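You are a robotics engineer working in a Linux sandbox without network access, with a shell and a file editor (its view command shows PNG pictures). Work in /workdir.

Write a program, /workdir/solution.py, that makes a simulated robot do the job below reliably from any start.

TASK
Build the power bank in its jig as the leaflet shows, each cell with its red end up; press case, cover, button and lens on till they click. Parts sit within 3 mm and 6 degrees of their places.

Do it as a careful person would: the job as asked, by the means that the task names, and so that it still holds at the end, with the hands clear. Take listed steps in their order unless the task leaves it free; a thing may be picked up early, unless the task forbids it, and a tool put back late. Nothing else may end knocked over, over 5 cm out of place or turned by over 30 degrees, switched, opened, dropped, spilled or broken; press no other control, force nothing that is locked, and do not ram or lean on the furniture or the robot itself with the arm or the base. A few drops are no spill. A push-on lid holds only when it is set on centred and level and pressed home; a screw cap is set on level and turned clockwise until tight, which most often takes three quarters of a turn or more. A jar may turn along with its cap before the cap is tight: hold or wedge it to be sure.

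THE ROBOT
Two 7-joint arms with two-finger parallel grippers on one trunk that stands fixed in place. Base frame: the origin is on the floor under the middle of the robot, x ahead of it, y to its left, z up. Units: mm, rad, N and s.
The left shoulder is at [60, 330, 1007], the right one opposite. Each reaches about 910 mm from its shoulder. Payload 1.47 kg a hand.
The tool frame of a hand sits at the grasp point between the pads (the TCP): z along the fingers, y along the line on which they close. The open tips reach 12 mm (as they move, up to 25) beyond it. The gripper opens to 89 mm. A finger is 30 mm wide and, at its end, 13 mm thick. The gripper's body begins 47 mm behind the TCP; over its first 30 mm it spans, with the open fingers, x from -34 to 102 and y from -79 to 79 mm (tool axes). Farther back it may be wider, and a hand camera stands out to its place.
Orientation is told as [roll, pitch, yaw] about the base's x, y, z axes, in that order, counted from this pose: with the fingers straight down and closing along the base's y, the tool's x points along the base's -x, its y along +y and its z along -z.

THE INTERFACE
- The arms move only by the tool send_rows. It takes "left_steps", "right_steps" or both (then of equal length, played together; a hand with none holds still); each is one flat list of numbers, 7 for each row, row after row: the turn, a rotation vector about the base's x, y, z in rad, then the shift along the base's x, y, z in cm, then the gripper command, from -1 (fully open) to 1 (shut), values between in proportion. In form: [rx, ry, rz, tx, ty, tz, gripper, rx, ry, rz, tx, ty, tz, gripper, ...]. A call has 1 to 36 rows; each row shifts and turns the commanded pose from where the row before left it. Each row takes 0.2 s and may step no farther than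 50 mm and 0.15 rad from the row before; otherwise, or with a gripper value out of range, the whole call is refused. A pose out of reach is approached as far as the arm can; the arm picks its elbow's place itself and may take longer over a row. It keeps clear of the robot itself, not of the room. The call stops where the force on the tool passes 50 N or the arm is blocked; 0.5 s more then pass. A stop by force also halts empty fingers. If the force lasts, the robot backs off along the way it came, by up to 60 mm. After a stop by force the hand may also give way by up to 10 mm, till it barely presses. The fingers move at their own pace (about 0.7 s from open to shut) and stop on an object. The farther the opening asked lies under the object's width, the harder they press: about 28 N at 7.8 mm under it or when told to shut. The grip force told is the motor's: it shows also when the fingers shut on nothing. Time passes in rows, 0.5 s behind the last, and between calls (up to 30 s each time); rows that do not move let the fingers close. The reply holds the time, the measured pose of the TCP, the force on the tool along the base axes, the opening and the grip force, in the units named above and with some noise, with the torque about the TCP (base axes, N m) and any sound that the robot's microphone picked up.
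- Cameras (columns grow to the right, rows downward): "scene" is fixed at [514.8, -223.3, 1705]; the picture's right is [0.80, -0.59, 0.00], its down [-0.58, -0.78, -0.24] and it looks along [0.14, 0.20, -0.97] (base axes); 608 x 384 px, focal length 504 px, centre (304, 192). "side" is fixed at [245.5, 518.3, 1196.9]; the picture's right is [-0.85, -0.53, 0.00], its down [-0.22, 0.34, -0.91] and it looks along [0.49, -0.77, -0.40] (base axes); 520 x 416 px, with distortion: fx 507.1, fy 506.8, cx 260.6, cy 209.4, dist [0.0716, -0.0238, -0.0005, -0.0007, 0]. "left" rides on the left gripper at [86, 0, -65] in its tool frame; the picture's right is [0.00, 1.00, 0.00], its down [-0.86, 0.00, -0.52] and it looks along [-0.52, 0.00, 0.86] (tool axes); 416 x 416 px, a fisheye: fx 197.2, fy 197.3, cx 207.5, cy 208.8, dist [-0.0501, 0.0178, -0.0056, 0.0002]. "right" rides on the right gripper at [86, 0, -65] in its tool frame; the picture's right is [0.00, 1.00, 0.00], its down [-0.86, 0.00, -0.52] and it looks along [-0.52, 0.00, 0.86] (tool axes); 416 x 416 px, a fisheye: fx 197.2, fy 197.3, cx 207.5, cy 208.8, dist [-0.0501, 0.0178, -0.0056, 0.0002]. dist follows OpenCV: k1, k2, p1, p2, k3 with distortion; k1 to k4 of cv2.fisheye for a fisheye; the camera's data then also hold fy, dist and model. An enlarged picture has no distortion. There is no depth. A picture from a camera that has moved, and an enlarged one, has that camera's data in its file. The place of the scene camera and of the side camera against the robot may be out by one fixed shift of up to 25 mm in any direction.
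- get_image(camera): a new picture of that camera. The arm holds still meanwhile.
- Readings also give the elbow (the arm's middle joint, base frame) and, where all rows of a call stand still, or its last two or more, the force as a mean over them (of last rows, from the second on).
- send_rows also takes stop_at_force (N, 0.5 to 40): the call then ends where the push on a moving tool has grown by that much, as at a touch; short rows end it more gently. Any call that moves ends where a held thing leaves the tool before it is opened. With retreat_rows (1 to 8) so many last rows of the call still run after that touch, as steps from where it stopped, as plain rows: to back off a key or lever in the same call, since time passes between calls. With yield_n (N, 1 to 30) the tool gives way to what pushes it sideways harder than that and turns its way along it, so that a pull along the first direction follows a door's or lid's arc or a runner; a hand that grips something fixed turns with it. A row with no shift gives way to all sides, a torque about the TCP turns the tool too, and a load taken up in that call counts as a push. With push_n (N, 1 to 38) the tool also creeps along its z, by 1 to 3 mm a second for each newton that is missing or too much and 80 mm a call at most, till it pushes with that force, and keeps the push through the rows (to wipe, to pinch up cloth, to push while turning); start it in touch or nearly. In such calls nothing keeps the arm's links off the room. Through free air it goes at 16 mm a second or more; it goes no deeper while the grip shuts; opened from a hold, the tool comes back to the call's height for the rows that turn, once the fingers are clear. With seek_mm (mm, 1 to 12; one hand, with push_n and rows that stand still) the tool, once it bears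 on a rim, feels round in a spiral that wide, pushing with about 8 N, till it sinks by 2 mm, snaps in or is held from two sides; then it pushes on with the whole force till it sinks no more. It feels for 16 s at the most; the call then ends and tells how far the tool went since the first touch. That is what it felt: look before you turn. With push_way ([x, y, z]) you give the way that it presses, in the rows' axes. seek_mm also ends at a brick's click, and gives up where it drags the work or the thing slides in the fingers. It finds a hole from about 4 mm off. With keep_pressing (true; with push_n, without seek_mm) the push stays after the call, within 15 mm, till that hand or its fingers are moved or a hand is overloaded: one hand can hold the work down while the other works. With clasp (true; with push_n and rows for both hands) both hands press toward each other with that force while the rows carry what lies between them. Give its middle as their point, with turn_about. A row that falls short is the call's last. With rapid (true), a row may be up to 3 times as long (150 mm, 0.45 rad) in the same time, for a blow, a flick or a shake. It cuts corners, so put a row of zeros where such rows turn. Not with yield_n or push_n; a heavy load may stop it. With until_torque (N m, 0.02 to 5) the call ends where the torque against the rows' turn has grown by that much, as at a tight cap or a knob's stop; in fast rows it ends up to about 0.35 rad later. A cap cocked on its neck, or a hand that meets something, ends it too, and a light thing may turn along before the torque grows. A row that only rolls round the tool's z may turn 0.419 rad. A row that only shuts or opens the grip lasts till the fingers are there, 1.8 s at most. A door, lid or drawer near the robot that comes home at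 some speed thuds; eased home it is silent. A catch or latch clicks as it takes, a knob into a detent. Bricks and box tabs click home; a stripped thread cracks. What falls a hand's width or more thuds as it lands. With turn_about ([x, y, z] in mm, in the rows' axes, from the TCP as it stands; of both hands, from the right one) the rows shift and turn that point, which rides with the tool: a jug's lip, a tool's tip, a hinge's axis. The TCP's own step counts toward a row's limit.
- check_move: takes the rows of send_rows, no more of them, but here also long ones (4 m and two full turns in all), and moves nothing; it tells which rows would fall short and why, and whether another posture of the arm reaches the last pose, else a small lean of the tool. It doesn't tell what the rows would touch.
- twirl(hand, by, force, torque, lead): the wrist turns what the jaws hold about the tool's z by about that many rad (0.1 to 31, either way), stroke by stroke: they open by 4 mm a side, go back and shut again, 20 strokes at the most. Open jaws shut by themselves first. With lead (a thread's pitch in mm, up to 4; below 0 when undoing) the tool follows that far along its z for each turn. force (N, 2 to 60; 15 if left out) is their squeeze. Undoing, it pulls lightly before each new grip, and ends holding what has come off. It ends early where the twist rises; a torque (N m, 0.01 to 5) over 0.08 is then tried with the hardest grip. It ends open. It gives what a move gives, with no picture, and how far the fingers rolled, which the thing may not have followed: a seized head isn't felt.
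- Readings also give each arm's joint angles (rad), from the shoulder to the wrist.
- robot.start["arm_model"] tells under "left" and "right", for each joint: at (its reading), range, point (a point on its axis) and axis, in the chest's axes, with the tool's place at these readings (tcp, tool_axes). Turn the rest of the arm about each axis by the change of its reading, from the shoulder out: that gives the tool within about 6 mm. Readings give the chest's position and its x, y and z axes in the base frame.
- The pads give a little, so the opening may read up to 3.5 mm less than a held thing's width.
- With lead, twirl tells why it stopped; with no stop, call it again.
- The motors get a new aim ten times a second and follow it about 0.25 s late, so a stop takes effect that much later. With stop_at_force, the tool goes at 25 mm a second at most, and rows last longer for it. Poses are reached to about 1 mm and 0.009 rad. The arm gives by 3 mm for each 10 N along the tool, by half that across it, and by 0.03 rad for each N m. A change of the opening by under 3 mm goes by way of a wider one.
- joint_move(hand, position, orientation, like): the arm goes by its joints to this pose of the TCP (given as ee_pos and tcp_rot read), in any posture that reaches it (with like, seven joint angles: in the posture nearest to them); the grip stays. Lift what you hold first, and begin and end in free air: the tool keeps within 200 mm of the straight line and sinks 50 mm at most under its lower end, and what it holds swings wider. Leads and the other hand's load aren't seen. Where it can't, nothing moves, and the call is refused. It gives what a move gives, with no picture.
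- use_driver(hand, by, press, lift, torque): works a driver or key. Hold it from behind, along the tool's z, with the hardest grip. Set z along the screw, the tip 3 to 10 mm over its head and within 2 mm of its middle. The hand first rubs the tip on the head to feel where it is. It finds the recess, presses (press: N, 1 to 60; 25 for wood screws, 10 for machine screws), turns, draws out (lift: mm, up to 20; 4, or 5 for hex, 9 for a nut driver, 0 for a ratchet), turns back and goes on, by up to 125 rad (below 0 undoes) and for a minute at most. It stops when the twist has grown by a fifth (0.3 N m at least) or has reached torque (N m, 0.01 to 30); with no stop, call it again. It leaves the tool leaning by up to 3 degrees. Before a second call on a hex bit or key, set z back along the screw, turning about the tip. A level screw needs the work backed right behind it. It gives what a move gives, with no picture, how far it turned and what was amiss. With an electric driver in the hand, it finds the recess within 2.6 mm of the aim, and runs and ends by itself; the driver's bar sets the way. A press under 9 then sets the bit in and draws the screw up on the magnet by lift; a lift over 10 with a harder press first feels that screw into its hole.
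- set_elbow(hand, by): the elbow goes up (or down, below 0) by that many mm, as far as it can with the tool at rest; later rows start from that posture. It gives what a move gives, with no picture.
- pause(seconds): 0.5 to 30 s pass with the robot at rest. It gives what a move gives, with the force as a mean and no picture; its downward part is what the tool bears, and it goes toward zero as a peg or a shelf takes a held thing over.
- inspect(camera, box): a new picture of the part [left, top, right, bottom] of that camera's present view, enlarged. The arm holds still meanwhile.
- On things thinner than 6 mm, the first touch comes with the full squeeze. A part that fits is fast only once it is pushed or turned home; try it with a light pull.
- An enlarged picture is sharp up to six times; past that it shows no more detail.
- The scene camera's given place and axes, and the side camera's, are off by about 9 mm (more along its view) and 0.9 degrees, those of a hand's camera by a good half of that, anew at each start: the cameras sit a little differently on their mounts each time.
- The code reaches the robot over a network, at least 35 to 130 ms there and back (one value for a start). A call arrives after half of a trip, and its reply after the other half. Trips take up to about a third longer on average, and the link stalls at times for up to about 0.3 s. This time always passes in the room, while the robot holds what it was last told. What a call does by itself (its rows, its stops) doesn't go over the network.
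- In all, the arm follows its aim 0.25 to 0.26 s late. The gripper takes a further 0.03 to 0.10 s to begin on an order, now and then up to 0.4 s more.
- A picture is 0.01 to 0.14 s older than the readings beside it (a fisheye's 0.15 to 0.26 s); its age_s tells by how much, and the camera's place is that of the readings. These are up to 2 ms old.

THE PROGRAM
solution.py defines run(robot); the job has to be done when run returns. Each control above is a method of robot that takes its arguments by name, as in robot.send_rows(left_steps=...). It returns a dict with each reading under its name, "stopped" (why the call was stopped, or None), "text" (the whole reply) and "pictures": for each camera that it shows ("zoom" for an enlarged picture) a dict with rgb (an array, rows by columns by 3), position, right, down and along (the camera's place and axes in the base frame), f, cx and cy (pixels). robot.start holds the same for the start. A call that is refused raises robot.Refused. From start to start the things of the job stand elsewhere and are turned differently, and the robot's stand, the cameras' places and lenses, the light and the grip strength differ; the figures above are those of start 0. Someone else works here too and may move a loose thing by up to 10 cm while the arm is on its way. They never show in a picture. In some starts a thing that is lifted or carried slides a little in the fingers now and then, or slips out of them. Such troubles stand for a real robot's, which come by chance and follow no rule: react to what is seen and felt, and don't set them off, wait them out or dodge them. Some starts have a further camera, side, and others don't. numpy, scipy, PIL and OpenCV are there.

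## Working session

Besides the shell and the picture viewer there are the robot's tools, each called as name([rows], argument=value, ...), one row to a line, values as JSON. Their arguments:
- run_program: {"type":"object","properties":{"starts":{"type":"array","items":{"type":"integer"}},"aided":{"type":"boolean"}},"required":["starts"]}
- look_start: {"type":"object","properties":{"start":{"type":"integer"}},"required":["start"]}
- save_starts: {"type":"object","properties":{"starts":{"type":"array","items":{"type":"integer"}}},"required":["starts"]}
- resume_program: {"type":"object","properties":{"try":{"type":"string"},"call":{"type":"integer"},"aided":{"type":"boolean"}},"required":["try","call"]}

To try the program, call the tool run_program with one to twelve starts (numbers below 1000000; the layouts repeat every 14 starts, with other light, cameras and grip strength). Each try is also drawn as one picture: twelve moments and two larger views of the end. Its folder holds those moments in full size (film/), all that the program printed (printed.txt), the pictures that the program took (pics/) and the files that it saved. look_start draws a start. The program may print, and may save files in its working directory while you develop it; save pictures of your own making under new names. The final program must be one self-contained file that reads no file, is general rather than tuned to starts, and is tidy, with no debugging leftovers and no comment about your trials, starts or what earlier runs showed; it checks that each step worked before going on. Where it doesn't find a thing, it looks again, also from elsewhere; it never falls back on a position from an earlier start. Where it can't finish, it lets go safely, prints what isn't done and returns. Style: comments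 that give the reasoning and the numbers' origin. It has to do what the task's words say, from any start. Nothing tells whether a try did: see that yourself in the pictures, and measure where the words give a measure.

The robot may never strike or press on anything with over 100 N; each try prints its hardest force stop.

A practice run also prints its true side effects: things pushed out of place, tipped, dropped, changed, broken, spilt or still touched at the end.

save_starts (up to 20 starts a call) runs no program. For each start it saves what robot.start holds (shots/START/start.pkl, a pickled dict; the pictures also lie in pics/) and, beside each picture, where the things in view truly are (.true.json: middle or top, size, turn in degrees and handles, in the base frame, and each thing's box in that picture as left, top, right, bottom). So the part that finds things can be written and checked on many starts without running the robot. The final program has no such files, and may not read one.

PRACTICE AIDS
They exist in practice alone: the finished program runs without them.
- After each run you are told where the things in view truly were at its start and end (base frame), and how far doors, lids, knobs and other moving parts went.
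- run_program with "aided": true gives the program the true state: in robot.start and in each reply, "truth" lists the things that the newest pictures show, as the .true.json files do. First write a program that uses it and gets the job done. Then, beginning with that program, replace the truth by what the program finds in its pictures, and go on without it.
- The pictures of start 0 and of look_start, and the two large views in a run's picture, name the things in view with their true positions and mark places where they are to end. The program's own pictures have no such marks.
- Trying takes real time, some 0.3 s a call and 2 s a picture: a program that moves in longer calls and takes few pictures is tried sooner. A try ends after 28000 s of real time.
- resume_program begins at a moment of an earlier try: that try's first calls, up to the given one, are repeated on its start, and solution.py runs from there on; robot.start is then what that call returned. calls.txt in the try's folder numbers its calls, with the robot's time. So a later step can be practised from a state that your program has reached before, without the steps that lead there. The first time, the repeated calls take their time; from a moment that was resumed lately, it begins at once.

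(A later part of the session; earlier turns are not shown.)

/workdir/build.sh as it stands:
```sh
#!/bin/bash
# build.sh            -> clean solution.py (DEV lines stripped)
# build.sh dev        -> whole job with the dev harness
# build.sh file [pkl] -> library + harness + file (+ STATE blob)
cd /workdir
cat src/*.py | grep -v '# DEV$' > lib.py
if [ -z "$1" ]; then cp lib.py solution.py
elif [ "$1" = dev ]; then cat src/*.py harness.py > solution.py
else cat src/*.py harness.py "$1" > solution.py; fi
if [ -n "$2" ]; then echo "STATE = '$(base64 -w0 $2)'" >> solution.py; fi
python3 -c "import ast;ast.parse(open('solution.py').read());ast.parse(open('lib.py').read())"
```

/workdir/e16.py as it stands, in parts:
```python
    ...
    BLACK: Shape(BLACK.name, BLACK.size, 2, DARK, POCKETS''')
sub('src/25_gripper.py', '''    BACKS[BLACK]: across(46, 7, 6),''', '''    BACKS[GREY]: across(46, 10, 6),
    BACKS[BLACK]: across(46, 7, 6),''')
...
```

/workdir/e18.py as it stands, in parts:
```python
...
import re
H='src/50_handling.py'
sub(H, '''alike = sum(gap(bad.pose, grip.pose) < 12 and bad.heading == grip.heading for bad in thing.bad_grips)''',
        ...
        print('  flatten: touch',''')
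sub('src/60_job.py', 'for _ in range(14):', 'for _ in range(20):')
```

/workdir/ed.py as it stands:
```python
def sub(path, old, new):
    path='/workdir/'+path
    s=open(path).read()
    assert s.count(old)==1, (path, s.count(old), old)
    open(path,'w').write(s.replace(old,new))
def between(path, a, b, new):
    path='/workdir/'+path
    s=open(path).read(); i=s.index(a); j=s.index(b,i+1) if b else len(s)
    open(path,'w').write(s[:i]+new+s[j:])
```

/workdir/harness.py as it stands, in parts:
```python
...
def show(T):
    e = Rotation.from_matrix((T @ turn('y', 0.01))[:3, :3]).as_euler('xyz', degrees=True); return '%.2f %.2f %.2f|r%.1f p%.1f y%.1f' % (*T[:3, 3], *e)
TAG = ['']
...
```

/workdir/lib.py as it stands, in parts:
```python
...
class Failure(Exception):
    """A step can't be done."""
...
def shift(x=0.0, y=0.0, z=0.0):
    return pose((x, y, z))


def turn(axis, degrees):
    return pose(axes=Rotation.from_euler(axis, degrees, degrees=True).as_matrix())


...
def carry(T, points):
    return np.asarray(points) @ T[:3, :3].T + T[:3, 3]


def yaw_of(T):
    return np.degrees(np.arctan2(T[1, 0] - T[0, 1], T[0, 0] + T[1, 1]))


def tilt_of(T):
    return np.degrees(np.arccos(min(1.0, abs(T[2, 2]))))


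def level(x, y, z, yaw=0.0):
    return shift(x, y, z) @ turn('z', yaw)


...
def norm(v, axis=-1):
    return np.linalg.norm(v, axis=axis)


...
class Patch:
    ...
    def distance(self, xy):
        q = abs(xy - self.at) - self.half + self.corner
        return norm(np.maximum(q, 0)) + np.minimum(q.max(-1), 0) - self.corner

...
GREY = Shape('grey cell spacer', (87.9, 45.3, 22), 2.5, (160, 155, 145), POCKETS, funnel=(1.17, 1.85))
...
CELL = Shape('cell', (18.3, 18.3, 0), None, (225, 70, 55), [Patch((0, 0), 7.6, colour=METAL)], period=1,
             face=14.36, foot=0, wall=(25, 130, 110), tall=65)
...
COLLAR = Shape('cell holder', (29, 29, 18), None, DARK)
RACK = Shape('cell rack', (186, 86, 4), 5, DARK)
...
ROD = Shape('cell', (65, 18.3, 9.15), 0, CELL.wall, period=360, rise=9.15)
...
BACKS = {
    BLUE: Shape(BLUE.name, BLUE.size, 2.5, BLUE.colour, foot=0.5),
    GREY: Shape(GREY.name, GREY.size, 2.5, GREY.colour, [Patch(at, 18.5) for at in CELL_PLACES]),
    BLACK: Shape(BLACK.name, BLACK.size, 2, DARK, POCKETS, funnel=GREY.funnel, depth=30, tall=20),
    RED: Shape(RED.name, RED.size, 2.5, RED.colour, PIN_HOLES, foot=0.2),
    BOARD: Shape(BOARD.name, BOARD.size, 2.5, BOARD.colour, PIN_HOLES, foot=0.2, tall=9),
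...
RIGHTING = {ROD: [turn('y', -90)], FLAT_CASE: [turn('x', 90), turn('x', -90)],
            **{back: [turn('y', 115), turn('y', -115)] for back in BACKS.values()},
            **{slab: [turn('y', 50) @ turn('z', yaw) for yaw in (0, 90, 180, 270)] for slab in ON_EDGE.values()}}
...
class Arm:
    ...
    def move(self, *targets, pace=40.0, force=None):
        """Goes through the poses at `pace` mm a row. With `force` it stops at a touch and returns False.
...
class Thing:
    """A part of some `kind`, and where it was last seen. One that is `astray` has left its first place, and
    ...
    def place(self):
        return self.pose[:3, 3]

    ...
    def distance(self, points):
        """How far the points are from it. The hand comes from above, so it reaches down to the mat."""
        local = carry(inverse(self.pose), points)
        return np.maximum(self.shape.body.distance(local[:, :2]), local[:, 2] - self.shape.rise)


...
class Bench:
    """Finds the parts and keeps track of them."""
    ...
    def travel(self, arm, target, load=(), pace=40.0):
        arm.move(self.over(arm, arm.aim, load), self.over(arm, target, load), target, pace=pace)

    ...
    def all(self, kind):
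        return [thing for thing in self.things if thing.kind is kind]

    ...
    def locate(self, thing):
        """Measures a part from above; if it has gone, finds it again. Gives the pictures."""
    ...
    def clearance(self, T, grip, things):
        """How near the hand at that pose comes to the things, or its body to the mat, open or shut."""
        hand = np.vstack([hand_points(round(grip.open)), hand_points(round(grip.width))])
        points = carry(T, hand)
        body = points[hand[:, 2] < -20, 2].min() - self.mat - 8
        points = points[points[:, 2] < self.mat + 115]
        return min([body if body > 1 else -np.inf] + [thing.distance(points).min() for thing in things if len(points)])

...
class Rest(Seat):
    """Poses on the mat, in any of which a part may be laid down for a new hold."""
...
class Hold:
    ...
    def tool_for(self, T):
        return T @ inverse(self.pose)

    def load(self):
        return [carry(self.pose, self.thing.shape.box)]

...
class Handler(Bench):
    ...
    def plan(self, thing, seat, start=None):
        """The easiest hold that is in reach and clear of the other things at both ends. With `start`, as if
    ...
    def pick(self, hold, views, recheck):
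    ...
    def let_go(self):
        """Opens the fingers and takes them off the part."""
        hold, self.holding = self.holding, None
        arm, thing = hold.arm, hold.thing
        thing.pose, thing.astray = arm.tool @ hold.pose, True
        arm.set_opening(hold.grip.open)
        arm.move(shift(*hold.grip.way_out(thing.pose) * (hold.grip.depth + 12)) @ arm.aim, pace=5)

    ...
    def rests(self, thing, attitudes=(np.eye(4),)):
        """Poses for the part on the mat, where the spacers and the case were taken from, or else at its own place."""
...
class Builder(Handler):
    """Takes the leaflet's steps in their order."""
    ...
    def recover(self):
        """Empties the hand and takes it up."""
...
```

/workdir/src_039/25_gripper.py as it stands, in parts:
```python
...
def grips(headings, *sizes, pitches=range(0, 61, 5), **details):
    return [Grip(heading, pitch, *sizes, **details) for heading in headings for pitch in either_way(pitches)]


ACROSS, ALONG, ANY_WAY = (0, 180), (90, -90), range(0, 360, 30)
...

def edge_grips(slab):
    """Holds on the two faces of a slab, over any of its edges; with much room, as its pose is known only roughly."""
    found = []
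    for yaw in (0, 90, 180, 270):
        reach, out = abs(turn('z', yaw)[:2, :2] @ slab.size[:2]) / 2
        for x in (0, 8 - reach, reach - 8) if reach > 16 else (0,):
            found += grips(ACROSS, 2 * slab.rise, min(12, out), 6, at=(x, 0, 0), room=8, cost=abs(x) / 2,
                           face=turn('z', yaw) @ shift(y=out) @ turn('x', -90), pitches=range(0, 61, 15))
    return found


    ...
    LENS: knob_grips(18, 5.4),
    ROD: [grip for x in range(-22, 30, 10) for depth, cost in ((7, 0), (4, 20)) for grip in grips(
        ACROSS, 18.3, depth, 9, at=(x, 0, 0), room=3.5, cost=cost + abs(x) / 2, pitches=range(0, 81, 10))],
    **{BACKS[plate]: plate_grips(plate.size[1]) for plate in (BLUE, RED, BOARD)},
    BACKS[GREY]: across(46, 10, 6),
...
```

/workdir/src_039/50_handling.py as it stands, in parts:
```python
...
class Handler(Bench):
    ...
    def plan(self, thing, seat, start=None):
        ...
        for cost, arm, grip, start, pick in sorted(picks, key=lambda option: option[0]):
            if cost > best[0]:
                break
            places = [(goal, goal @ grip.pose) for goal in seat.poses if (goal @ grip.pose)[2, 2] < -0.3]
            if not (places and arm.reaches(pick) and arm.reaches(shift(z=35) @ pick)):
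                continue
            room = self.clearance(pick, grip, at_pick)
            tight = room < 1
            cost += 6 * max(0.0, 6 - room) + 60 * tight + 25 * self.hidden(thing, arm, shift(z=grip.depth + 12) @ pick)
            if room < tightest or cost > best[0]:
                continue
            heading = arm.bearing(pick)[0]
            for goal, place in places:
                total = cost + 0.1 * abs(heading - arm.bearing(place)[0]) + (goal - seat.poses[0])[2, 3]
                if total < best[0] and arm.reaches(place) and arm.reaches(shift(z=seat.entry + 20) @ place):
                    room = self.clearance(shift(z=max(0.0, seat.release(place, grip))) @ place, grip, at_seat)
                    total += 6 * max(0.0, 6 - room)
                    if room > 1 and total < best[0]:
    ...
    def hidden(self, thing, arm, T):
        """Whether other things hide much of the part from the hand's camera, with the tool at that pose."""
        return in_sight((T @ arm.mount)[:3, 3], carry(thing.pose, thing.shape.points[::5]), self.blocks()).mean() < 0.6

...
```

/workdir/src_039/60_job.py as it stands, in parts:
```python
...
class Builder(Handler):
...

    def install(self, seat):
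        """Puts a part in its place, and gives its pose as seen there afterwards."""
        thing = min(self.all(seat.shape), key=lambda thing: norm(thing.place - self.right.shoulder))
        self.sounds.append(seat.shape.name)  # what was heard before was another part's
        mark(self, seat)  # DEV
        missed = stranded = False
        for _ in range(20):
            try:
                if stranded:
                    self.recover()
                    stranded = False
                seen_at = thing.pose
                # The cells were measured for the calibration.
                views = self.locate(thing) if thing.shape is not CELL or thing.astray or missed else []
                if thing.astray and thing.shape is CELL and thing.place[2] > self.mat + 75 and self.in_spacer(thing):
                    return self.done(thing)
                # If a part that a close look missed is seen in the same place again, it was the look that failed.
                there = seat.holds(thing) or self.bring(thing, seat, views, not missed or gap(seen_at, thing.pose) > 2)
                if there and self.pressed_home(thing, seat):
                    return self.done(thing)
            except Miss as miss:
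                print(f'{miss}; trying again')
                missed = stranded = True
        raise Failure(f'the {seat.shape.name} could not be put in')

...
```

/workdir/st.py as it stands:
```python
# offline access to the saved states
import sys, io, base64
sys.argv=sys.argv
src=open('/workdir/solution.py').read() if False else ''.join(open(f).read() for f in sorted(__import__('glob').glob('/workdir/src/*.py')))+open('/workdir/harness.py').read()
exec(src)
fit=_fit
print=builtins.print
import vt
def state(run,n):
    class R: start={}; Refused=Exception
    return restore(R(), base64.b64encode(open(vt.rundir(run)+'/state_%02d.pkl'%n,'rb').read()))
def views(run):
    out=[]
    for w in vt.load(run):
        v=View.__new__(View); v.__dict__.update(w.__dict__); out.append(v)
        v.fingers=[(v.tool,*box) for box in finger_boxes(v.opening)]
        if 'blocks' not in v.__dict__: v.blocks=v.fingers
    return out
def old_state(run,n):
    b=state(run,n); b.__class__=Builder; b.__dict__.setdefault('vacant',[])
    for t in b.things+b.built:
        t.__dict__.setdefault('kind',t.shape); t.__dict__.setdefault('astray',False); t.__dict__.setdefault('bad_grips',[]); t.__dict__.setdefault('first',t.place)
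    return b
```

View /tmp/a.png

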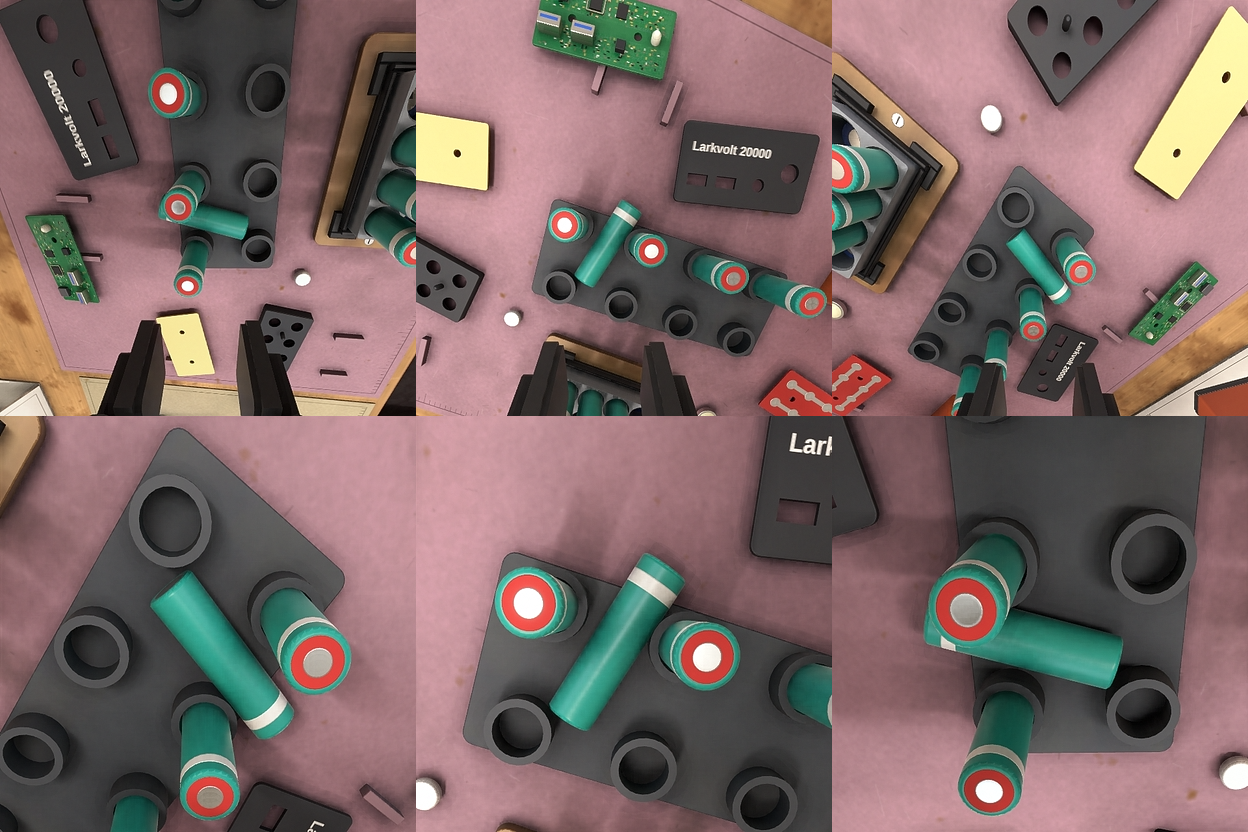

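```bash
cd /workdir && cat > t49.py <<'E'
from st import *
import time
b = state('38.59', 5)
tops = np.array([(726,-49),(729,-99),(732,-149),(735,-199),(678,-52),(681,-102),(684,-152),(687,-202)], float)
cell = b.all(CELL)[0]
keep = [t for t in b.things if t.kind not in (CELL, COLLAR, RACK)]
keep += [Thing(COLLAR, shift(*t, b.mat + 18)) for t in tops] + [Thing(RACK, level(*tops.mean(0), b.mat + 4, 94))]
for name, mid, yaw in (('61', (720.5, -75), -12), ('centre', (727.5, -74), 4), ('mid', (703.5, -75.5), 4), ('mid rev', (703.5, -75.5), 184), ('along', (706.5, -125), 94), ('along2', (705, -100), 94), ('diag', (703.5,-75.5), 30), ('near', (679.5, -77), 184)):
    for standing in ((2, 3), ()):
        th = Thing(CELL, level(*mid, b.mat + 13.15, yaw)); th.shape, th.astray = ROD, True
        b.things = keep + [th] + [Thing(CELL, shift(*tops[i], b.mat + 68.5)) for i in standing]
        others = [o for o in b.things + b.built if o is not th]
        t = time.time(); goal = Rest(b.rests(th, RIGHTING[ROD]), b.mat); h = b.plan(th, goal); out = []
        if not h or h.tight:
            stage = Rest([T for T in b.rests(th) if b.plan(th, goal, T)], b.mat); h = b.plan(th, stage) or h; out.append('detour')
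        if h: out += [h.arm.side, 'pitch', h.grip.pitch, 'at', h.grip.at[0], 'depth', h.grip.depth, 'tilt %.0f' % tilt_of(h.start @ h.grip.pose), 'roll %.0f' % tilt_of(h.start), 'room %.1f' % b.clearance(h.start @ h.grip.pose, h.grip, others)]
        print(name, standing, '%.1fs' % (time.time() - t), *out)
E
python3 t49.py
```

```text
61 (2, 3) 13.9s detour right pitch 0 at -12.0 depth 7 tilt 0 roll 0 room -6.7
61 () 13.4s detour right pitch 0 at -12.0 depth 7 tilt 20 roll 20 room -5.2
centre (2, 3) 13.9s detour right pitch 20 at 28.0 depth 4 tilt 20 roll 0 room 3.1
centre () 11.9s detour right pitch 30 at 28.0 depth 7 tilt 30 roll 0 room 2.0
mid (2, 3) 14.0s detour right pitch 0 at -2.0 depth 7 tilt 0 roll 0 room -5.8
mid () 13.1s detour right pitch 0 at -2.0 depth 7 tilt 0 roll 0 room -5.8
mid rev (2, 3) 18.3s detour right pitch 0 at -2.0 depth 7 tilt 0 roll 0 room -5.8
mid rev () 17.1s detour right pitch 0 at -2.0 depth 7 tilt 0 roll 0 room -5.8
along (2, 3) 19.3s detour right pitch 0 at -2.0 depth 7 tilt 0 roll 0 room -5.3
along () 17.9s detour right pitch 0 at -2.0 depth 7 tilt 0 roll 0 room -5.3
along2 (2, 3) 18.3s detour right pitch 20 at 28.0 depth 7 tilt 20 roll 0 room -3.7
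along2 () 17.1s detour right pitch 20 at -22.0 depth 7 tilt 20 roll 0 room -3.9
diag (2, 3) 14.0s detour right pitch 0 at -2.0 depth 7 tilt 0 roll 0 room -3.7
diag () 13.1s detour right pitch 0 at -2.0 depth 7 tilt 0 roll 0 room -3.7
near (2, 3) 17.7s detour right pitch -20 at 28.0 depth 4 tilt 28 roll 20 room 1.3
near () 17.2s detour right pitch -20 at 28.0 depth 4 tilt 28 roll 20 room 1.3
```

```bash
cd /workdir && cat > e19.py <<'E'
from ed import *
G='src/25_gripper.py'; H='src/50_handling.py'; J='src/60_job.py'
between(G, '    ROD: [grip for x', '    **{BACKS[plate]', '''    ROD: rod_grips(),
''')
sub(G, '''def edge_grips(slab):''', '''def rod_grips():
    """Holds on a lying cell: across it or, where the rack's holders leave no room for that, by its two ends."""
    found = []
    for x, (depth, cost) in itertools.product(range(-22, 30, 10), ((7, 0), (4, 20))):
        found += grips(ACROSS, 18.3, depth, 9, at=(x, 0, 0), room=3.5, cost=cost + abs(x) / 2, pitches=range(0, 81, 10))
    for depth, cost in ((12, 20), (8, 35), (3.8, 90)):  # 4.3 mm of it stand above the holders
        found += grips(ALONG, 65, depth, 6, at=(0, 0, 9.15), room=3.5, cost=cost, near=0, pitches=(0, 15, 30, 45))
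    return found


def edge_grips(slab):''')
sub(H, '''            cost += 6 * max(0.0, 6 - room) + 60 * tight + 25 * self.hidden(thing, arm, shift(z=grip.depth + 12) @ pick)
''', '''            cost += 6 * max(0.0, 6 - room) + (60 + 20 * (1 - room)) * tight
            cost += 25 * self.hidden(thing, arm, shift(z=grip.depth + 12) @ pick)
''')
between(J, '    def install(self, seat):', '        self.sounds.append(', '''    def next_part(self, seat):
        """The nearest part of that kind, or one that has gone astray. A cell that lies nearer to standing cells than
        to the spacer waits till they are gone from under the hand, which is 79 mm wide either way."""
        def away(T):
            return first.distance(np.array([[*T[:2, 3], self.mat + 35]]))[0]

        first, *others = sorted(self.all(seat.shape), key=lambda part: (not part.astray, norm(part.place - self.right.shoulder)))
        for other in others if first.shape is ROD else ():
            if other.shape is CELL and away(other.pose) < min(79, *map(away, self.holes)) and self.plan(other, seat):
                return other
        return first

    def install(self, seat):
        """Puts a part in its place, and gives its pose as seen there afterwards."""
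''')
sub(J, '''                seen_at = thing.pose
''', '''                thing = self.next_part(seat)
                seen_at = thing.pose
''')
sub(J, '''                if thing.astray and thing.shape is CELL and''', '''                if thing.shape is ROD and thing is not self.next_part(seat):
                    continue
                if thing.astray and thing.shape is CELL and''')
E
python3 e19.py && sed -i "s/'at', h.grip.at\[0\]/'w', h.grip.width, 'at', h.grip.at[0]/" t49.py && python3 t49.py; sed -n 1,50p src/60_job.py
```

```text
61 (2, 3) 14.3s detour right pitch 15 w 65 at 0.0 depth 3.8 tilt 35 roll 20 room 2.2
61 () 13.3s detour right pitch 15 w 65 at 0.0 depth 3.8 tilt 35 roll 20 room 2.2
centre (2, 3) 12.7s detour right pitch 15 w 65 at 0.0 depth 12 tilt 35 roll 20 room 1.2
centre () 11.8s detour right pitch 15 w 65 at 0.0 depth 12 tilt 35 roll 20 room 1.2
mid (2, 3) 13.1s detour right pitch 15 w 65 at 0.0 depth 8 tilt 35 roll 20 room 3.5
mid () 13.0s detour right pitch 15 w 65 at 0.0 depth 8 tilt 35 roll 20 room 3.5
mid rev (2, 3) 18.8s detour right pitch 15 w 65 at 0.0 depth 8 tilt 35 roll 20 room 3.5
mid rev () 16.7s detour right pitch -15 w 65 at 0.0 depth 8 tilt 35 roll 20 room 3.5
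along (2, 3) 22.2s detour right pitch 0 w 65 at 0.0 depth 3.8 tilt 0 roll 0 room 0.5
along () 19.3s detour right pitch 30 w 65 at 0.0 depth 8 tilt 30 roll 0 room 2.1
along2 (2, 3) 22.7s detour right pitch -30 w 65 at 0.0 depth 3.8 tilt 10 roll 20 room 1.5
along2 () 21.8s detour right pitch 30 w 65 at 0.0 depth 8 tilt 30 roll 0 room 2.1
diag (2, 3) 19.6s detour right pitch 0 w 18.3 at -2.0 depth 4 tilt 0 roll 0 room -0.9
diag () 21.8s detour right pitch 0 w 18.3 at -2.0 depth 4 tilt 0 roll 0 room -0.9
near (2, 3) 28.0s detour right pitch -20 w 18.3 at 28.0 depth 4 tilt 28 roll 20 room 1.3
near () 26.0s detour right pitch -20 w 18.3 at 28.0 depth 4 tilt 28 roll 20 room 1.3

# ----------------------------------------------------------------------------------------- job

class Builder(Handler):
    """Takes the leaflet's steps in their order."""

    holes = ()  # the cells' places, once the spacer is in

    def next_part(self, seat):
        """The nearest part of that kind, or one that has gone astray. A cell that lies nearer to standing cells than
        to the spacer waits till they are gone from under the hand, which is 79 mm wide either way."""
        def away(T):
            return first.distance(np.array([[*T[:2, 3], self.mat + 35]]))[0]

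        first, *others = sorted(self.all(seat.shape), key=lambda part: (not part.astray, norm(part.place - self.right.shoulder)))
        for other in others if first.shape is ROD else ():
            if other.shape is CELL and away(other.pose) < min(79, *map(away, self.holes)) and self.plan(other, seat):
                return other
        return first

    def install(self, seat):
        """Puts a part in its place, and gives its pose as seen there afterwards."""
        self.sounds.append(seat.shape.name)  # what was heard before was another part's
        mark(self, seat)  # DEV
        missed = stranded = False
        for _ in range(20):
            try:
                if stranded:
                    self.recover()
                    stranded = False
                thing = self.next_part(seat)
                seen_at = thing.pose
                # The cells were measured for the calibration.
                views = self.locate(thing) if thing.shape is not CELL or thing.astray or missed else []
                if thing.shape is ROD and thing is not self.next_part(seat):
                    continue
                if thing.astray and thing.shape is CELL and thing.place[2] > self.mat + 75 and self.in_spacer(thing):
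                    return self.done(thing)
                # If a part that a close look missed is seen in the same place again, it was the look that failed.
                there = seat.holds(thing) or self.bring(thing, seat, views, not missed or gap(seen_at, thing.pose) > 2)
                if there and self.pressed_home(thing, seat):
                    return self.done(thing)
            except Miss as miss:
                print(f'{miss}; trying again')
                missed = stranded = True
        raise Failure(f'the {seat.shape.name} could not be put in')

    def done(self, thing):
        self.things.remove(thing)
        self.built.append(thing)
```

```bash
cd /workdir && cat > e20.py <<'E'
from ed import *
G='src/25_gripper.py'
between(G, '    for depth, cost in ((12, 20), (8, 35)', '\n\ndef edge_grips', '''    ends = functools.partial(grips, ALONG, 65, squeeze=6, at=(0, 0, 9.15), room=3.5, near=0)
    for depth, cost in ((12, 20), (8, 35), (6, 60)):
        found += ends(depth, cost=cost, pitches=(0, 15, 30, 45))
    return found + ends(3.8, cost=40, pitches=(0,))  # 4.3 mm of it stand above the holders
''')
E
python3 e20.py && sed -i 's/for standing in ((2, 3), ()):/for standing in ((3,),):/' t49.py && python3 t49.py; cat > d19.py <<'E'
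def topple(self, seat, mode):
    th = self.next_part(seat)
    cols = np.array([c.place for c in self.all(COLLAR)]); rack = self.all(RACK)[0].pose
    if rack[1, 0] < 0: rack = rack @ turn('z', 180)      # x toward +y, y toward the robot
    at, way = [((50, 10), -90), ((-8, 0), 0), ((0, 14), -75), ((50, -10), 90)][mode]
    foot = level(*carry(rack, (*at, 0))[:2], self.mat + 4 + 16, yaw_of(rack) + way)
    goal = Rest([foot @ turn('y', 19) @ shift(z=65) @ turn('z', a) for a in range(0, 360, 30)], self.mat)
    hold = self.plan(th, goal)
    if not hold: print('FLIP no hold'); return
    print('  FLIP plan', hold.arm.side, show(hold.start), '->', show(hold.goal))
    self.pick(hold, [], False)
    self.travel(hold.arm, shift(z=25) @ hold.tool_for(hold.goal), hold.load(), pace=30)
    hold.arm.move(shift(z=-6) @ hold.tool_for(hold.goal), pace=3, force=3)
    self.let_go()
    self.locate(th)
_install = Builder.install
def _inst(self, seat):
    if len(self.built) == 4 and not hasattr(self, 'flips'):
        x = self.all(GREY) or [t for t in self.built if t.kind is GREY]
        self.flips = MODES(self); print('flips', self.flips)
        TAG[0] = 'flip'
        try: topple(self, seat, self.flips)
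        except Miss as m: print('FLIP miss', m); self.recover()
    if len(self.built) == 10: raise Failure('test ends')
    return _install(self, seat)
Builder.install = _inst
def MODES(self):
    x = self.all(RACK)[0].place[0]
    return int(np.argmin([abs(x - v) for v in (706.5, 674.5, 697, 688)]))
E
./build.sh d19.py
```

```text
61 (3,) 22.6s detour right pitch 0 w 65 at 0.0 depth 3.8 tilt 20 roll 20 room 1.0
centre (3,) 20.4s detour right pitch 15 w 65 at 0.0 depth 12 tilt 35 roll 20 room 1.2
mid (3,) 19.9s detour right pitch 15 w 65 at 0.0 depth 8 tilt 35 roll 20 room 3.5
mid rev (3,) 25.7s detour right pitch 15 w 65 at 0.0 depth 8 tilt 35 roll 20 room 3.5
along (3,) 26.2s detour right pitch 30 w 65 at 0.0 depth 8 tilt 30 roll 0 room 2.1
along2 (3,) 26.9s detour right pitch 30 w 65 at 0.0 depth 8 tilt 30 roll 0 room 2.1
diag (3,) 23.8s detour right pitch 0 w 65 at 0.0 depth 3.8 tilt 0 roll 0 room 0.5
near (3,) 28.6s detour right pitch -20 w 18.3 at 28.0 depth 4 tilt 28 roll 20 room 1.3
```

```bash
cd /workdir && cat >> d19.py <<'E'
_locate = Bench.locate
def _loc(self, thing):
    if max(a.reply['time'] for a in self.arms) > 1400: raise Failure('test time is up')
    return _locate(self, thing)
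Bench.locate = _loc
E
./build.sh d19.py
```

```text
(no output)
```

run_program(starts=[61,57,66,58])

```text
start 61: the program ran to its end; ended at 730 s after 396 calls; force stops 0; side effects: none; picture: runs/040_start61/film.png
truly, at the start (base frame, mm): blue contact plate middle [557.0, 57.0, 744.0], turned -85.0 degrees; grey cell spacer middle [566.0, -299.0, 748.0], turned -94.0 degrees; round cell middle [726.0, -49.0, 773.0], turned -86.0 degrees; round cell middle [729.0, -99.0, 773.0], turned -86.0 degrees; round cell middle [732.0, -149.0, 773.0], turned -86.0 degrees; round cell middle [735.0, -199.0, 773.0], turned -86.0 degrees; round cell middle [678.0, -52.0, 773.0], turned -86.0 degrees; round cell middle [681.0, -102.0, 773.0], turned -86.0 degrees; round cell middle [684.0, -152.0, 773.0], turned -86.0 degrees; round cell middle [687.0, -202.0, 773.0], turned -86.0 degrees; black cell spacer middle [645.0, 56.0, 747.0], turned -99.0 degrees; red contact plate middle [649.0, -301.0, 745.0], turned -102.0 degrees; insulating plate middle [733.0, 66.0, 745.0], turned -77.0 degrees; power board middle [844.0, -25.0, 747.0], turned -81.0 degrees; orange case middle [765.0, -301.0, 774.0], turned -93.0 degrees; top cover middle [804.0, -148.0, 740.0], turned -74.0 degrees
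truly, at the end (base frame, mm): blue contact plate middle [591.0, -118.0, 750.0], turned -90.0 degrees; grey cell spacer middle [592.0, -118.0, 761.0], turned -91.0 degrees; round cell middle [582.0, -107.0, 783.0], turned -88.0 degrees; round cell middle [582.0, -85.0, 783.0], turned -87.0 degrees; round cell middle [603.0, -150.0, 783.0], turned -86.0 degrees; round cell middle [581.0, -150.0, 783.0], turned -85.0 degrees; round cell middle [603.0, -129.0, 783.0], turned -87.0 degrees; round cell middle [582.0, -128.0, 783.0], turned -102.0 degrees; round cell middle [603.0, -107.0, 783.0], turned -85.0 degrees; round cell middle [603.0, -86.0, 783.0], turned -85.0 degrees; black cell spacer middle [645.0, 56.0, 747.0], turned -99.0 degrees; red contact plate middle [649.0, -301.0, 745.0], turned -102.0 degrees; insulating plate middle [733.0, 66.0, 745.0], turned -77.0 degrees; power board middle [844.0, -25.0, 747.0], turned -81.0 degrees; orange case middle [765.0, -301.0, 774.0], turned -93.0 degrees; top cover middle [804.0, -148.0, 740.0], turned -74.0 degrees
Traceback (most recent call last):
  File "solution.py", line 1875, in run
    builder.steps()
    ~~~~~~~~~~~~~^^
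  File "solution.py", line 1989, in _st
    _steps(self)
    ~~~~~~^^^^^^
  File "solution.py", line 1851, in steps
    pins = self.upright(self.install(Seat(BLACK, self.upright(self.fill(grey), 79.4), 10.2)), 79.4)
                        ~~~~~~~~~~~~^^^^^^^^^^^^^^^^^^^^^^^^^^^^^^^^^^^^^^^^^^^^^^^^^^^^^^^^
  File "solution.py", line 2014, in _inst
    if len(self.built) == 10: raise Failure('test ends')
                              ^^^^^^^^^^^^^^^^^^^^^^^^^^
<run_path>.Failure: test ends
Stopped: test ends. Not done: black cell spacer, red contact plate, insulating plate, power board, orange case, top cover, button, lens.

start 57: the program ran to its end; ended at 905 s after 455 calls; force stops 0; side effects: none; picture: runs/040_start57/film.png
truly, at the start (base frame, mm): blue contact plate middle [559.0, 64.0, 744.0], turned -87.0 degrees; grey cell spacer middle [583.0, -298.0, 748.0], turned -91.0 degrees; round cell middle [700.0, -51.0, 773.0], turned -91.0 degrees; round cell middle [699.0, -101.0, 773.0], turned -91.0 degrees; round cell middle [698.0, -151.0, 773.0], turned -91.0 degrees; round cell middle [697.0, -201.0, 773.0], turned -91.0 degrees; round cell middle [652.0, -50.0, 773.0], turned -91.0 degrees; round cell middle [651.0, -100.0, 773.0], turned -91.0 degrees; round cell middle [650.0, -150.0, 773.0], turned -91.0 degrees; round cell middle [649.0, -200.0, 773.0], turned -91.0 degrees; black cell spacer middle [671.0, 62.0, 747.0], turned -80.0 degrees; red contact plate middle [664.0, -297.0, 745.0], turned -98.0 degrees; insulating plate middle [754.0, 66.0, 745.0], turned -92.0 degrees; power board middle [774.0, -39.0, 742.0], turned -82.0 degrees; orange case middle [750.0, -298.0, 774.0], turned -91.0 degrees; top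 cover middle [820.0, -183.0, 740.0], turned -81.0 degrees
truly, at the end (base frame, mm): blue contact plate middle [592.0, -117.0, 750.0], turned -90.0 degrees; grey cell spacer middle [592.0, -118.0, 761.0], turned -90.0 degrees; round cell middle [581.0, -107.0, 783.0], turned -92.0 degrees; round cell middle [581.0, -85.0, 783.0], turned -92.0 degrees; round cell middle [603.0, -150.0, 783.0], turned -92.0 degrees; round cell middle [581.0, -151.0, 783.0], turned -95.0 degrees; round cell middle [603.0, -128.0, 783.0], turned -85.0 degrees; round cell middle [581.0, -129.0, 783.0], turned -29.0 degrees; round cell middle [603.0, -107.0, 783.0], turned -84.0 degrees; round cell middle [602.0, -86.0, 783.0], turned -84.0 degrees; black cell spacer middle [671.0, 62.0, 747.0], turned -80.0 degrees; red contact plate middle [664.0, -297.0, 745.0], turned -98.0 degrees; insulating plate middle [754.0, 66.0, 745.0], turned -92.0 degrees; power board middle [774.0, -39.0, 742.0], turned -82.0 degrees; orange case middle [750.0, -298.0, 774.0], turned -91.0 degrees; top cover middle [820.0, -183.0, 740.0], turned -81.0 degrees
the grey cell spacer is not where it was seen; trying again
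the fingers did not get the cell; trying again
Traceback (most recent call last):
  File "solution.py", line 1875, in run
    builder.steps()
    ~~~~~~~~~~~~~^^
  File "solution.py", line 1989, in _st
    _steps(self)
    ~~~~~~^^^^^^
  File "solution.py", line 1851, in steps
    pins = self.upright(self.install(Seat(BLACK, self.upright(self.fill(grey), 79.4), 10.2)), 79.4)
                        ~~~~~~~~~~~~^^^^^^^^^^^^^^^^^^^^^^^^^^^^^^^^^^^^^^^^^^^^^^^^^^^^^^^^
  File "solution.py", line 2014, in _inst
    if len(self.built) == 10: raise Failure('test ends')
                              ^^^^^^^^^^^^^^^^^^^^^^^^^^
<run_path>.Failure: test ends
Stopped: test ends. Not done: black cell spacer, red contact plate, insulating plate, power board, orange case, top cover, button, lens.

start 66: the program ran to its end; ended at 635 s after 347 calls; force stops 0; side effects: none; picture: runs/040_start66/film.png
truly, at the start (base frame, mm): blue contact plate middle [564.0, 64.0, 745.0], turned -104.0 degrees; grey cell spacer middle [579.0, -292.0, 748.0], turned -81.0 degrees; round cell middle [713.0, -49.0, 773.0], turned -82.0 degrees; round cell middle [720.0, -99.0, 773.0], turned -82.0 degrees; round cell middle [727.0, -148.0, 773.0], turned -82.0 degrees; round cell middle [734.0, -198.0, 773.0], turned -82.0 degrees; round cell middle [666.0, -56.0, 773.0], turned -82.0 degrees; round cell middle [673.0, -106.0, 773.0], turned -82.0 degrees; round cell middle [680.0, -155.0, 773.0], turned -82.0 degrees; round cell middle [687.0, -205.0, 773.0], turned -82.0 degrees; black cell spacer middle [656.0, 61.0, 747.0], turned -81.0 degrees; red contact plate middle [658.0, -299.0, 745.0], turned -89.0 degrees; insulating plate middle [748.0, 63.0,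 745.0], turned -95.0 degrees; power board middle [819.0, 40.0, 742.0], turned -80.0 degrees; orange case middle [761.0, -293.0, 774.0], turned -90.0 degrees; top cover middle [830.0, -136.0, 740.0], turned -99.0 degrees
truly, at the end (base frame, mm): blue contact plate middle [592.0, -118.0, 750.0], turned -90.0 degrees; grey cell spacer middle [592.0, -118.0, 761.0], turned -90.0 degrees; round cell middle [581.0, -150.0, 783.0], turned -81.0 degrees; round cell middle [582.0, -128.0, 783.0], turned -77.0 degrees; round cell middle [581.0, -107.0, 783.0], turned -80.0 degrees; round cell middle [581.0, -85.0, 783.0], turned -86.0 degrees; round cell middle [603.0, -150.0, 783.0], turned -86.0 degrees; round cell middle [603.0, -128.0, 783.0], turned -84.0 degrees; round cell middle [603.0, -107.0, 783.0], turned -86.0 degrees; round cell middle [604.0, -85.0, 783.0], turned -77.0 degrees; black cell spacer middle [656.0, 61.0, 747.0], turned -81.0 degrees; red contact plate middle [658.0, -299.0, 745.0], turned -89.0 degrees; insulating plate middle [748.0, 63.0, 745.0], turned -95.0 degrees; power board middle [819.0, 40.0, 742.0], turned -80.0 degrees; orange case middle [761.0, -293.0, 774.0], turned -90.0 degrees; top cover middle [830.0, -136.0, 740.0], turned -99.0 degrees
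the grey cell spacer is not where it was seen; trying again
Traceback (most recent call last):
  File "solution.py", line 1875, in run
    builder.steps()
    ~~~~~~~~~~~~~^^
  File "solution.py", line 1989, in _st
    _steps(self)
    ~~~~~~^^^^^^
  File "solution.py", line 1851, in steps
    pins = self.upright(self.install(Seat(BLACK, self.upright(self.fill(grey), 79.4), 10.2)), 79.4)
                        ~~~~~~~~~~~~^^^^^^^^^^^^^^^^^^^^^^^^^^^^^^^^^^^^^^^^^^^^^^^^^^^^^^^^
  File "solution.py", line 2014, in _inst
    if len(self.built) == 10: raise Failure('test ends')
                              ^^^^^^^^^^^^^^^^^^^^^^^^^^
<run_path>.Failure: test ends
Stopped: test ends. Not done: black cell spacer, red contact plate, insulating plate, power board, orange case, top cover, button, lens.

start 58: the program ran to its end; ended at 565 s after 342 calls; force stops 0; side effects: none; picture: runs/040_start58/film.png
truly, at the start (base frame, mm): blue contact plate middle [560.0, 58.0, 744.0], turned -86.0 degrees; grey cell spacer middle [567.0, -296.0, 748.0], turned -85.0 degrees; round cell middle [714.0, -55.0, 773.0], turned -92.0 degrees; round cell middle [712.0, -105.0, 773.0], turned -92.0 degrees; round cell middle [710.0, -155.0, 773.0], turned -92.0 degrees; round cell middle [708.0, -205.0, 773.0], turned -92.0 degrees; round cell middle [666.0, -53.0, 773.0], turned -92.0 degrees; round cell middle [664.0, -103.0, 773.0], turned -92.0 degrees; round cell middle [662.0, -153.0, 773.0], turned -92.0 degrees; round cell middle [660.0, -203.0, 773.0], turned -92.0 degrees; black cell spacer middle [667.0, 66.0, 747.0], turned -77.0 degrees; red contact plate middle [688.0, -306.0, 742.0], turned -94.0 degrees; insulating plate middle [745.0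, 67.0, 745.0], turned -90.0 degrees; power board middle [809.0, -34.0, 749.0], turned -80.0 degrees; orange case middle [816.0, -297.0, 774.0], turned -83.0 degrees; top cover middle [782.0, -159.0, 740.0], turned -81.0 degrees
truly, at the end (base frame, mm): blue contact plate middle [592.0, -118.0, 750.0], turned -89.0 degrees; grey cell spacer middle [592.0, -117.0, 761.0], turned -90.0 degrees; round cell middle [582.0, -150.0, 783.0], turned -94.0 degrees; round cell middle [581.0, -128.0, 783.0], turned -89.0 degrees; round cell middle [581.0, -107.0, 783.0], turned -93.0 degrees; round cell middle [603.0, -149.0, 783.0], turned -93.0 degrees; round cell middle [581.0, -85.0, 783.0], turned -89.0 degrees; round cell middle [602.0, -128.0, 783.0], turned -100.0 degrees; round cell middle [603.0, -107.0, 783.0], turned -90.0 degrees; round cell middle [602.0, -85.0, 783.0], turned -94.0 degrees; black cell spacer middle [667.0, 66.0, 747.0], turned -77.0 degrees; red contact plate middle [688.0, -306.0, 742.0], turned -94.0 degrees; insulating plate middle [745.0, 67.0, 745.0], turned -90.0 degrees; power board middle [809.0, -34.0, 749.0], turned -80.0 degrees; orange case middle [816.0, -297.0, 774.0], turned -83.0 degrees; top cover middle [782.0, -159.0, 740.0], turned -81.0 degrees
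Traceback (most recent call last):
  File "solution.py", line 1875, in run
    builder.steps()
    ~~~~~~~~~~~~~^^
  File "solution.py", line 1989, in _st
    _steps(self)
    ~~~~~~^^^^^^
  File "solution.py", line 1851, in steps
    pins = self.upright(self.install(Seat(BLACK, self.upright(self.fill(grey), 79.4), 10.2)), 79.4)
                        ~~~~~~~~~~~~^^^^^^^^^^^^^^^^^^^^^^^^^^^^^^^^^^^^^^^^^^^^^^^^^^^^^^^^
  File "solution.py", line 2014, in _inst
    if len(self.built) == 10: raise Failure('test ends')
                              ^^^^^^^^^^^^^^^^^^^^^^^^^^
<run_path>.Failure: test ends
Stopped: test ends. Not done: black cell spacer, red contact plate, insulating plate, power board, orange case, top cover, button, lens.
```

```bash
cd /workdir; for s in 61 57 66 58; do echo "=== $s"; awk '/^flips/{f=1} f' runs/040_start$s/log.txt | grep -E 'flips|FLIP|rod |examine|trying|plan |closed (6|5|[0-9]\.)|^== ' | cut -c1-175 | sed 's/plan Seat right cost [0-9.]* w 18.3 depth 9 pitch/seat/; s/ -> 5[0-9][0-9].*816.*//; s/ -> 6[0-9][0-9].*816.*//' | head -28; done
```

```text
=== 61
flips 0
  FLIP plan right 680.85 -101.70 806.40|r0.0 p0.0 y0.0 -> 714.35 -74.53 819.39|r-0.0 p19.0 y3.6
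  rod 0.68 [734.42 -76.41  10.78] [ 1.   -0.03 -0.08]
  rod 0.75 [735.29 -76.82  11.3 ] [ 1.   -0.04 -0.07]
== 4 cell  call 191 t 354 view 41
  seat 0 at [0. 0. 0.] tilt 0 677.71 -51.85 806.44|r0.0 p0.0 y0.0
== 5 cell  call 208 t 386 view 44
  seat 0 at [0. 0. 0.] tilt 0 731.84 -148.58 806.44|r0.0 p0.0 y0.0
== 6 cell  call 228 t 415 view 47
  seat 0 at [0. 0. 0.] tilt 0 728.70 -98.71 806.41|r0.0 p0.0 y0.0
== 7 cell  call 248 t 444 view 50
  seat 6 at [0. 0. 0.] tilt 6 725.59 -48.82 806.40|r0.0 p0.0 y0.0
== 8 cell  call 268 t 473 view 53
  rod 0.81 [734.15 -76.64  11.44] [ 1.   -0.05 -0.04]
  rod 0.86 [734.14 -76.56  11.96] [ 1.   -0.04 -0.06]
  plan Rest right cost 35 w 65 depth 12 pitch 15 at [0.   0.   9.15] tilt 35 734.14 -76.56 749.89|r20.0 p3.5 y-2.5 -> 565.65 -298.85 747.08|r0.0 p0.0 y0.0
  closed 65.1 17.6 [-0.2 -0.5  0.1] off [-0.6   0.6  -0.92]
  rod 0.66 [ 565.27 -300.31    3.01] [ 1.    0.03 -0.01]
  rod 0.73 [ 564.96 -300.65    7.76] [ 1.    0.02 -0.02]
  plan Rest right cost 24.0 w 18.3 depth 7 pitch -20 at [8. 0. 0.] tilt 21 564.96 -300.65 747.72|r0.0 p1.1 y1.3 -> 565.65 -298.85 770.43|r0.0 p-90.0 y0.0
  rod 0.00 [ 565.21 -299.22    0.  ] [0. 0. 1.]
  examine front 0.85 1.00 567.29 -299.02 801.80|r0.0 p0.0 y0.0 views [65, 66, 67]
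  rod -0.20 [ 566.17 -298.65   63.4 ] [-0.02  0.02  1.  ]
  examine front 0.93 1.00 567.31 -299.02 802.64|r0.0 p0.0 y-0.0 views [68, 69, 70]
  seat 0 at [0. 0. 0.] tilt 0 567.31 -299.02 802.64|r0.0 p0.0 y-0.0
== 9 cell  call 366 t 680 view 74
  seat 0 at [0. 0. 0.] tilt 0 734.99 -198.43 806.49|r0.0 p0.0 y0.0
=== 57
flips 1
  FLIP plan right 650.98 -100.04 806.33|r0.0 p0.0 y0.0 -> 674.74 -112.35 819.13|r-19.0 p0.0 y-1.2
  rod 0.85 [677.68 -96.35  11.34] [ 0.25  0.97 -0.01]
  rod 0.89 [677.73 -96.36  13.14] [ 0.25  0.97 -0.01]
== 4 cell  call 227 t 451 view 52
  seat 0 at [0. 0. 0.] tilt 0 652.01 -50.03 806.09|r0.0 p0.0 y0.0
== 5 cell  call 247 t 481 view 55
  seat 0 at [0. 0. 0.] tilt 0 697.94 -151.01 806.09|r0.0 p0.0 y0.0
== 6 cell  call 265 t 506 view 58
  seat 0 at [0. 0. 0.] tilt 0 698.94 -101.01 806.08|r0.0 p0.0 y0.0
== 7 cell  call 283 t 530 view 61
  seat 0 at [0. 0. 0.] tilt 0 700.00 -51.03 806.15|r0.0 p0.0 y0.0
== 8 cell  call 302 t 557 view 64
  rod 0.92 [677.46 -97.02  12.58] [0.24 0.97 0.  ]
  rod 0.95 [677.67 -96.38  14.1 ] [ 0.24  0.97 -0.02]
  plan Rest right cost 40 w 65 depth 3.8 pitch 0 at [0.   0.   9.15] tilt 1 677.67 -96.38 751.77|r-0.0 p0.9 y76.0 -> 583.00 -298.17 746.82|r0.0 p0.0 y90.0
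  closed 59.3 0.9 [-0.5 -0.1  1.7] off [0.04 0.01 2.76]
the fingers did not get the cell; trying again
  rod 0.93 [ 676.25 -101.43   11.95] [0.25 0.97 0.02]
  rod 0.95 [ 676.68 -101.06   13.86] [0.24 0.97 0.02]
  plan Rest right cost 75 w 65 depth 6 pitch 15 at [0.   0.   9.15] tilt 15 676.68 -101.06 751.54|r0.0 p-1.0 y76.0 -> 583.00 -298.17 746.82|r0.0 p0.0 y90.0
  closed 64.9 14.3 [-1.   0.1 -0.7] off [ 0.26 -0.51 -0.39]
  rod 0.69 [ 583.77 -298.28    3.67] [0.   1.   0.09]
  rod 0.82 [ 583.47 -298.37    4.34] [0.01 1.   0.03]
  plan Rest right cost 34.0 w 18.3 depth 7 pitch -20 at [28.  0.  0.] tilt 27 583.47 -298.37 747.76|r-20.0 p-1.7 y89.3 -> 583.00 -298.17 770.17|r-0.0 p-90.0 y90.0
  rod -0.14 [ 584.03 -298.06   46.35] [-0.06  0.02  1.  ]
  examine front 0.80 1.00 584.13 -297.84 801.65|r0.0 p0.0 y-0.0 views [82, 83, 84]
  rod -0.09 [ 583.63 -297.82   51.14] [-0.08  0.02  1.  ]
=== 66
flips 2
  FLIP plan right 672.73 -105.65 805.77|r0.0 p0.0 y0.0 -> 705.59 -120.59 818.75|r-9.8 p16.4 y-8.1
  rod 0.16 [ 690.31 -126.24   37.89] [0.01 0.01 1.  ]
  examine front 0.89 0.99 691.58 -126.53 806.42|r-0.0 p0.0 y-0.0 views [42, 43, 44]
  rod 0.28 [ 691.8  -126.26   49.46] [-0.04  0.05  1.  ]
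  examine front 0.93 1.00 691.64 -126.42 806.55|r0.0 p0.0 y-0.0 views [45, 46, 47]
== 4 cell  call 207 t 412 view 48
  rod 0.28 [ 692.25 -126.59   38.58] [-0.02  0.01  1.  ]
  examine front 0.90 1.00 691.51 -126.39 806.33|r-0.0 p-0.0 y0.0 views [48, 49, 50]
  rod 0.28 [ 691.53 -126.37   38.86] [-0.02 -0.02  1.  ]
  examine front 0.93 1.00 691.61 -126.40 806.52|r-0.0 p0.0 y-0.0 views [51, 52, 53]
  seat -6 at [0. 0. 0.] tilt 6 691.61 -126.40 806.52|r-0.0 p0.0 y-0.0 -> 603.35 -128.43 815.89|r0.0 p0.0 y0.3
== 5 cell  call 245 t 480 view 57
  seat 0 at [0. 0. 0.] tilt 0 665.57 -56.29 805.80|r0.0 p0.0 y0.0 -> 603.45 -149.93 815.89|r0.0 p0.0 y0.3
== 6 cell  call 264 t 506 view 60
  seat 0 at [0. 0. 0.] tilt 0 734.48 -197.55 805.77|r0.0 p0.0 y0.0 -> 581.66 -85.53 815.89|r0.0 p0.0 y0.3
== 7 cell  call 281 t 530 view 63
  seat 0 at [0. 0. 0.] tilt 0 727.26 -148.17 805.80|r0.0 p0.0 y0.0 -> 581.76 -107.03 815.89|r0.0 p0.0 y0.3
== 8 cell  call 298 t 556 view 66
  seat 0 at [0. 0. 0.] tilt 0 720.08 -98.78 805.87|r0.0 p0.0 y0.0 -> 581.85 -128.53 815.89|r0.0 p0.0 y0.3
== 9 cell  call 317 t 584 view 69
  seat 6 at [0. 0. 0.] tilt 6 712.95 -49.41 805.81|r0.0 p0.0 y0.0 -> 581.95 -150.02 815.89|r0.0 p0.0 y0.3
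=== 58
flips 3
  FLIP plan right 664.26 -102.82 805.92|r0.0 p0.0 y0.0 -> 678.14 -78.44 818.77|r0.0 p-19.0 y-2.5
  rod 0.13 [696.31 -80.11  37.11] [-0.01  0.02  1.  ]
  examine front 0.87 0.99 694.88 -79.90 806.06|r-0.0 p0.0 y-0.0 views [38, 39, 40]
  rod 0.28 [695.26 -80.02  51.19] [-0.01  0.03  1.  ]
  examine front 0.92 1.00 694.98 -79.78 806.95|r0.0 p0.0 y0.0 views [41, 42, 43]
== 4 cell  call 199 t 348 view 44
  rod 0.22 [695.39 -80.46  50.13] [-0.01  0.04  1.  ]
  examine front 0.88 0.99 694.91 -79.94 805.96|r-0.0 p0.0 y0.0 views [44, 45, 46]
  rod 0.28 [695.33 -79.78  55.1 ] [ 0.01 -0.01  1.  ]
  examine front 0.93 0.99 694.98 -79.74 806.18|r0.0 p0.0 y0.0 views [47, 48, 49]
  seat 30 at [0. 0. 0.] tilt 30 694.98 -79.74 806.18|r0.0 p0.0 y0.0 -> 602.96 -128.03 815.91|r-0.0 p0.0 y0.3
== 5 cell  call 237 t 415 view 53
  seat 0 at [0. 0. 0.] tilt 0 707.90 -204.82 805.59|r0.0 p0.0 y0.0 -> 603.06 -149.53 815.91|r-0.0 p0.0 y0.3
== 6 cell  call 255 t 440 view 56
  seat 0 at [0. 0. 0.] tilt 0 666.43 -52.93 805.98|r0.0 p0.0 y0.0 -> 581.27 -85.13 815.91|r-0.0 p0.0 y0.3
== 7 cell  call 274 t 466 view 59
  seat 0 at [0. 0. 0.] tilt 0 710.03 -154.83 805.76|r0.0 p0.0 y0.0 -> 581.36 -106.63 815.91|r-0.0 p0.0 y0.3
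== 8 cell  call 294 t 492 view 62
  seat 0 at [0. 0. 0.] tilt 0 712.19 -104.90 805.87|r0.0 p0.0 y0.0 -> 581.46 -128.13 815.91|r-0.0 p0.0 y0.3
== 9 cell  call 311 t 516 view 65
  seat 6 at [0. 0. 0.] tilt 6 714.35 -54.99 805.95|r0.0 p0.0 y0.0 -> 581.56 -149.63 815.91|r-0.0 p0.0 y0.3
```

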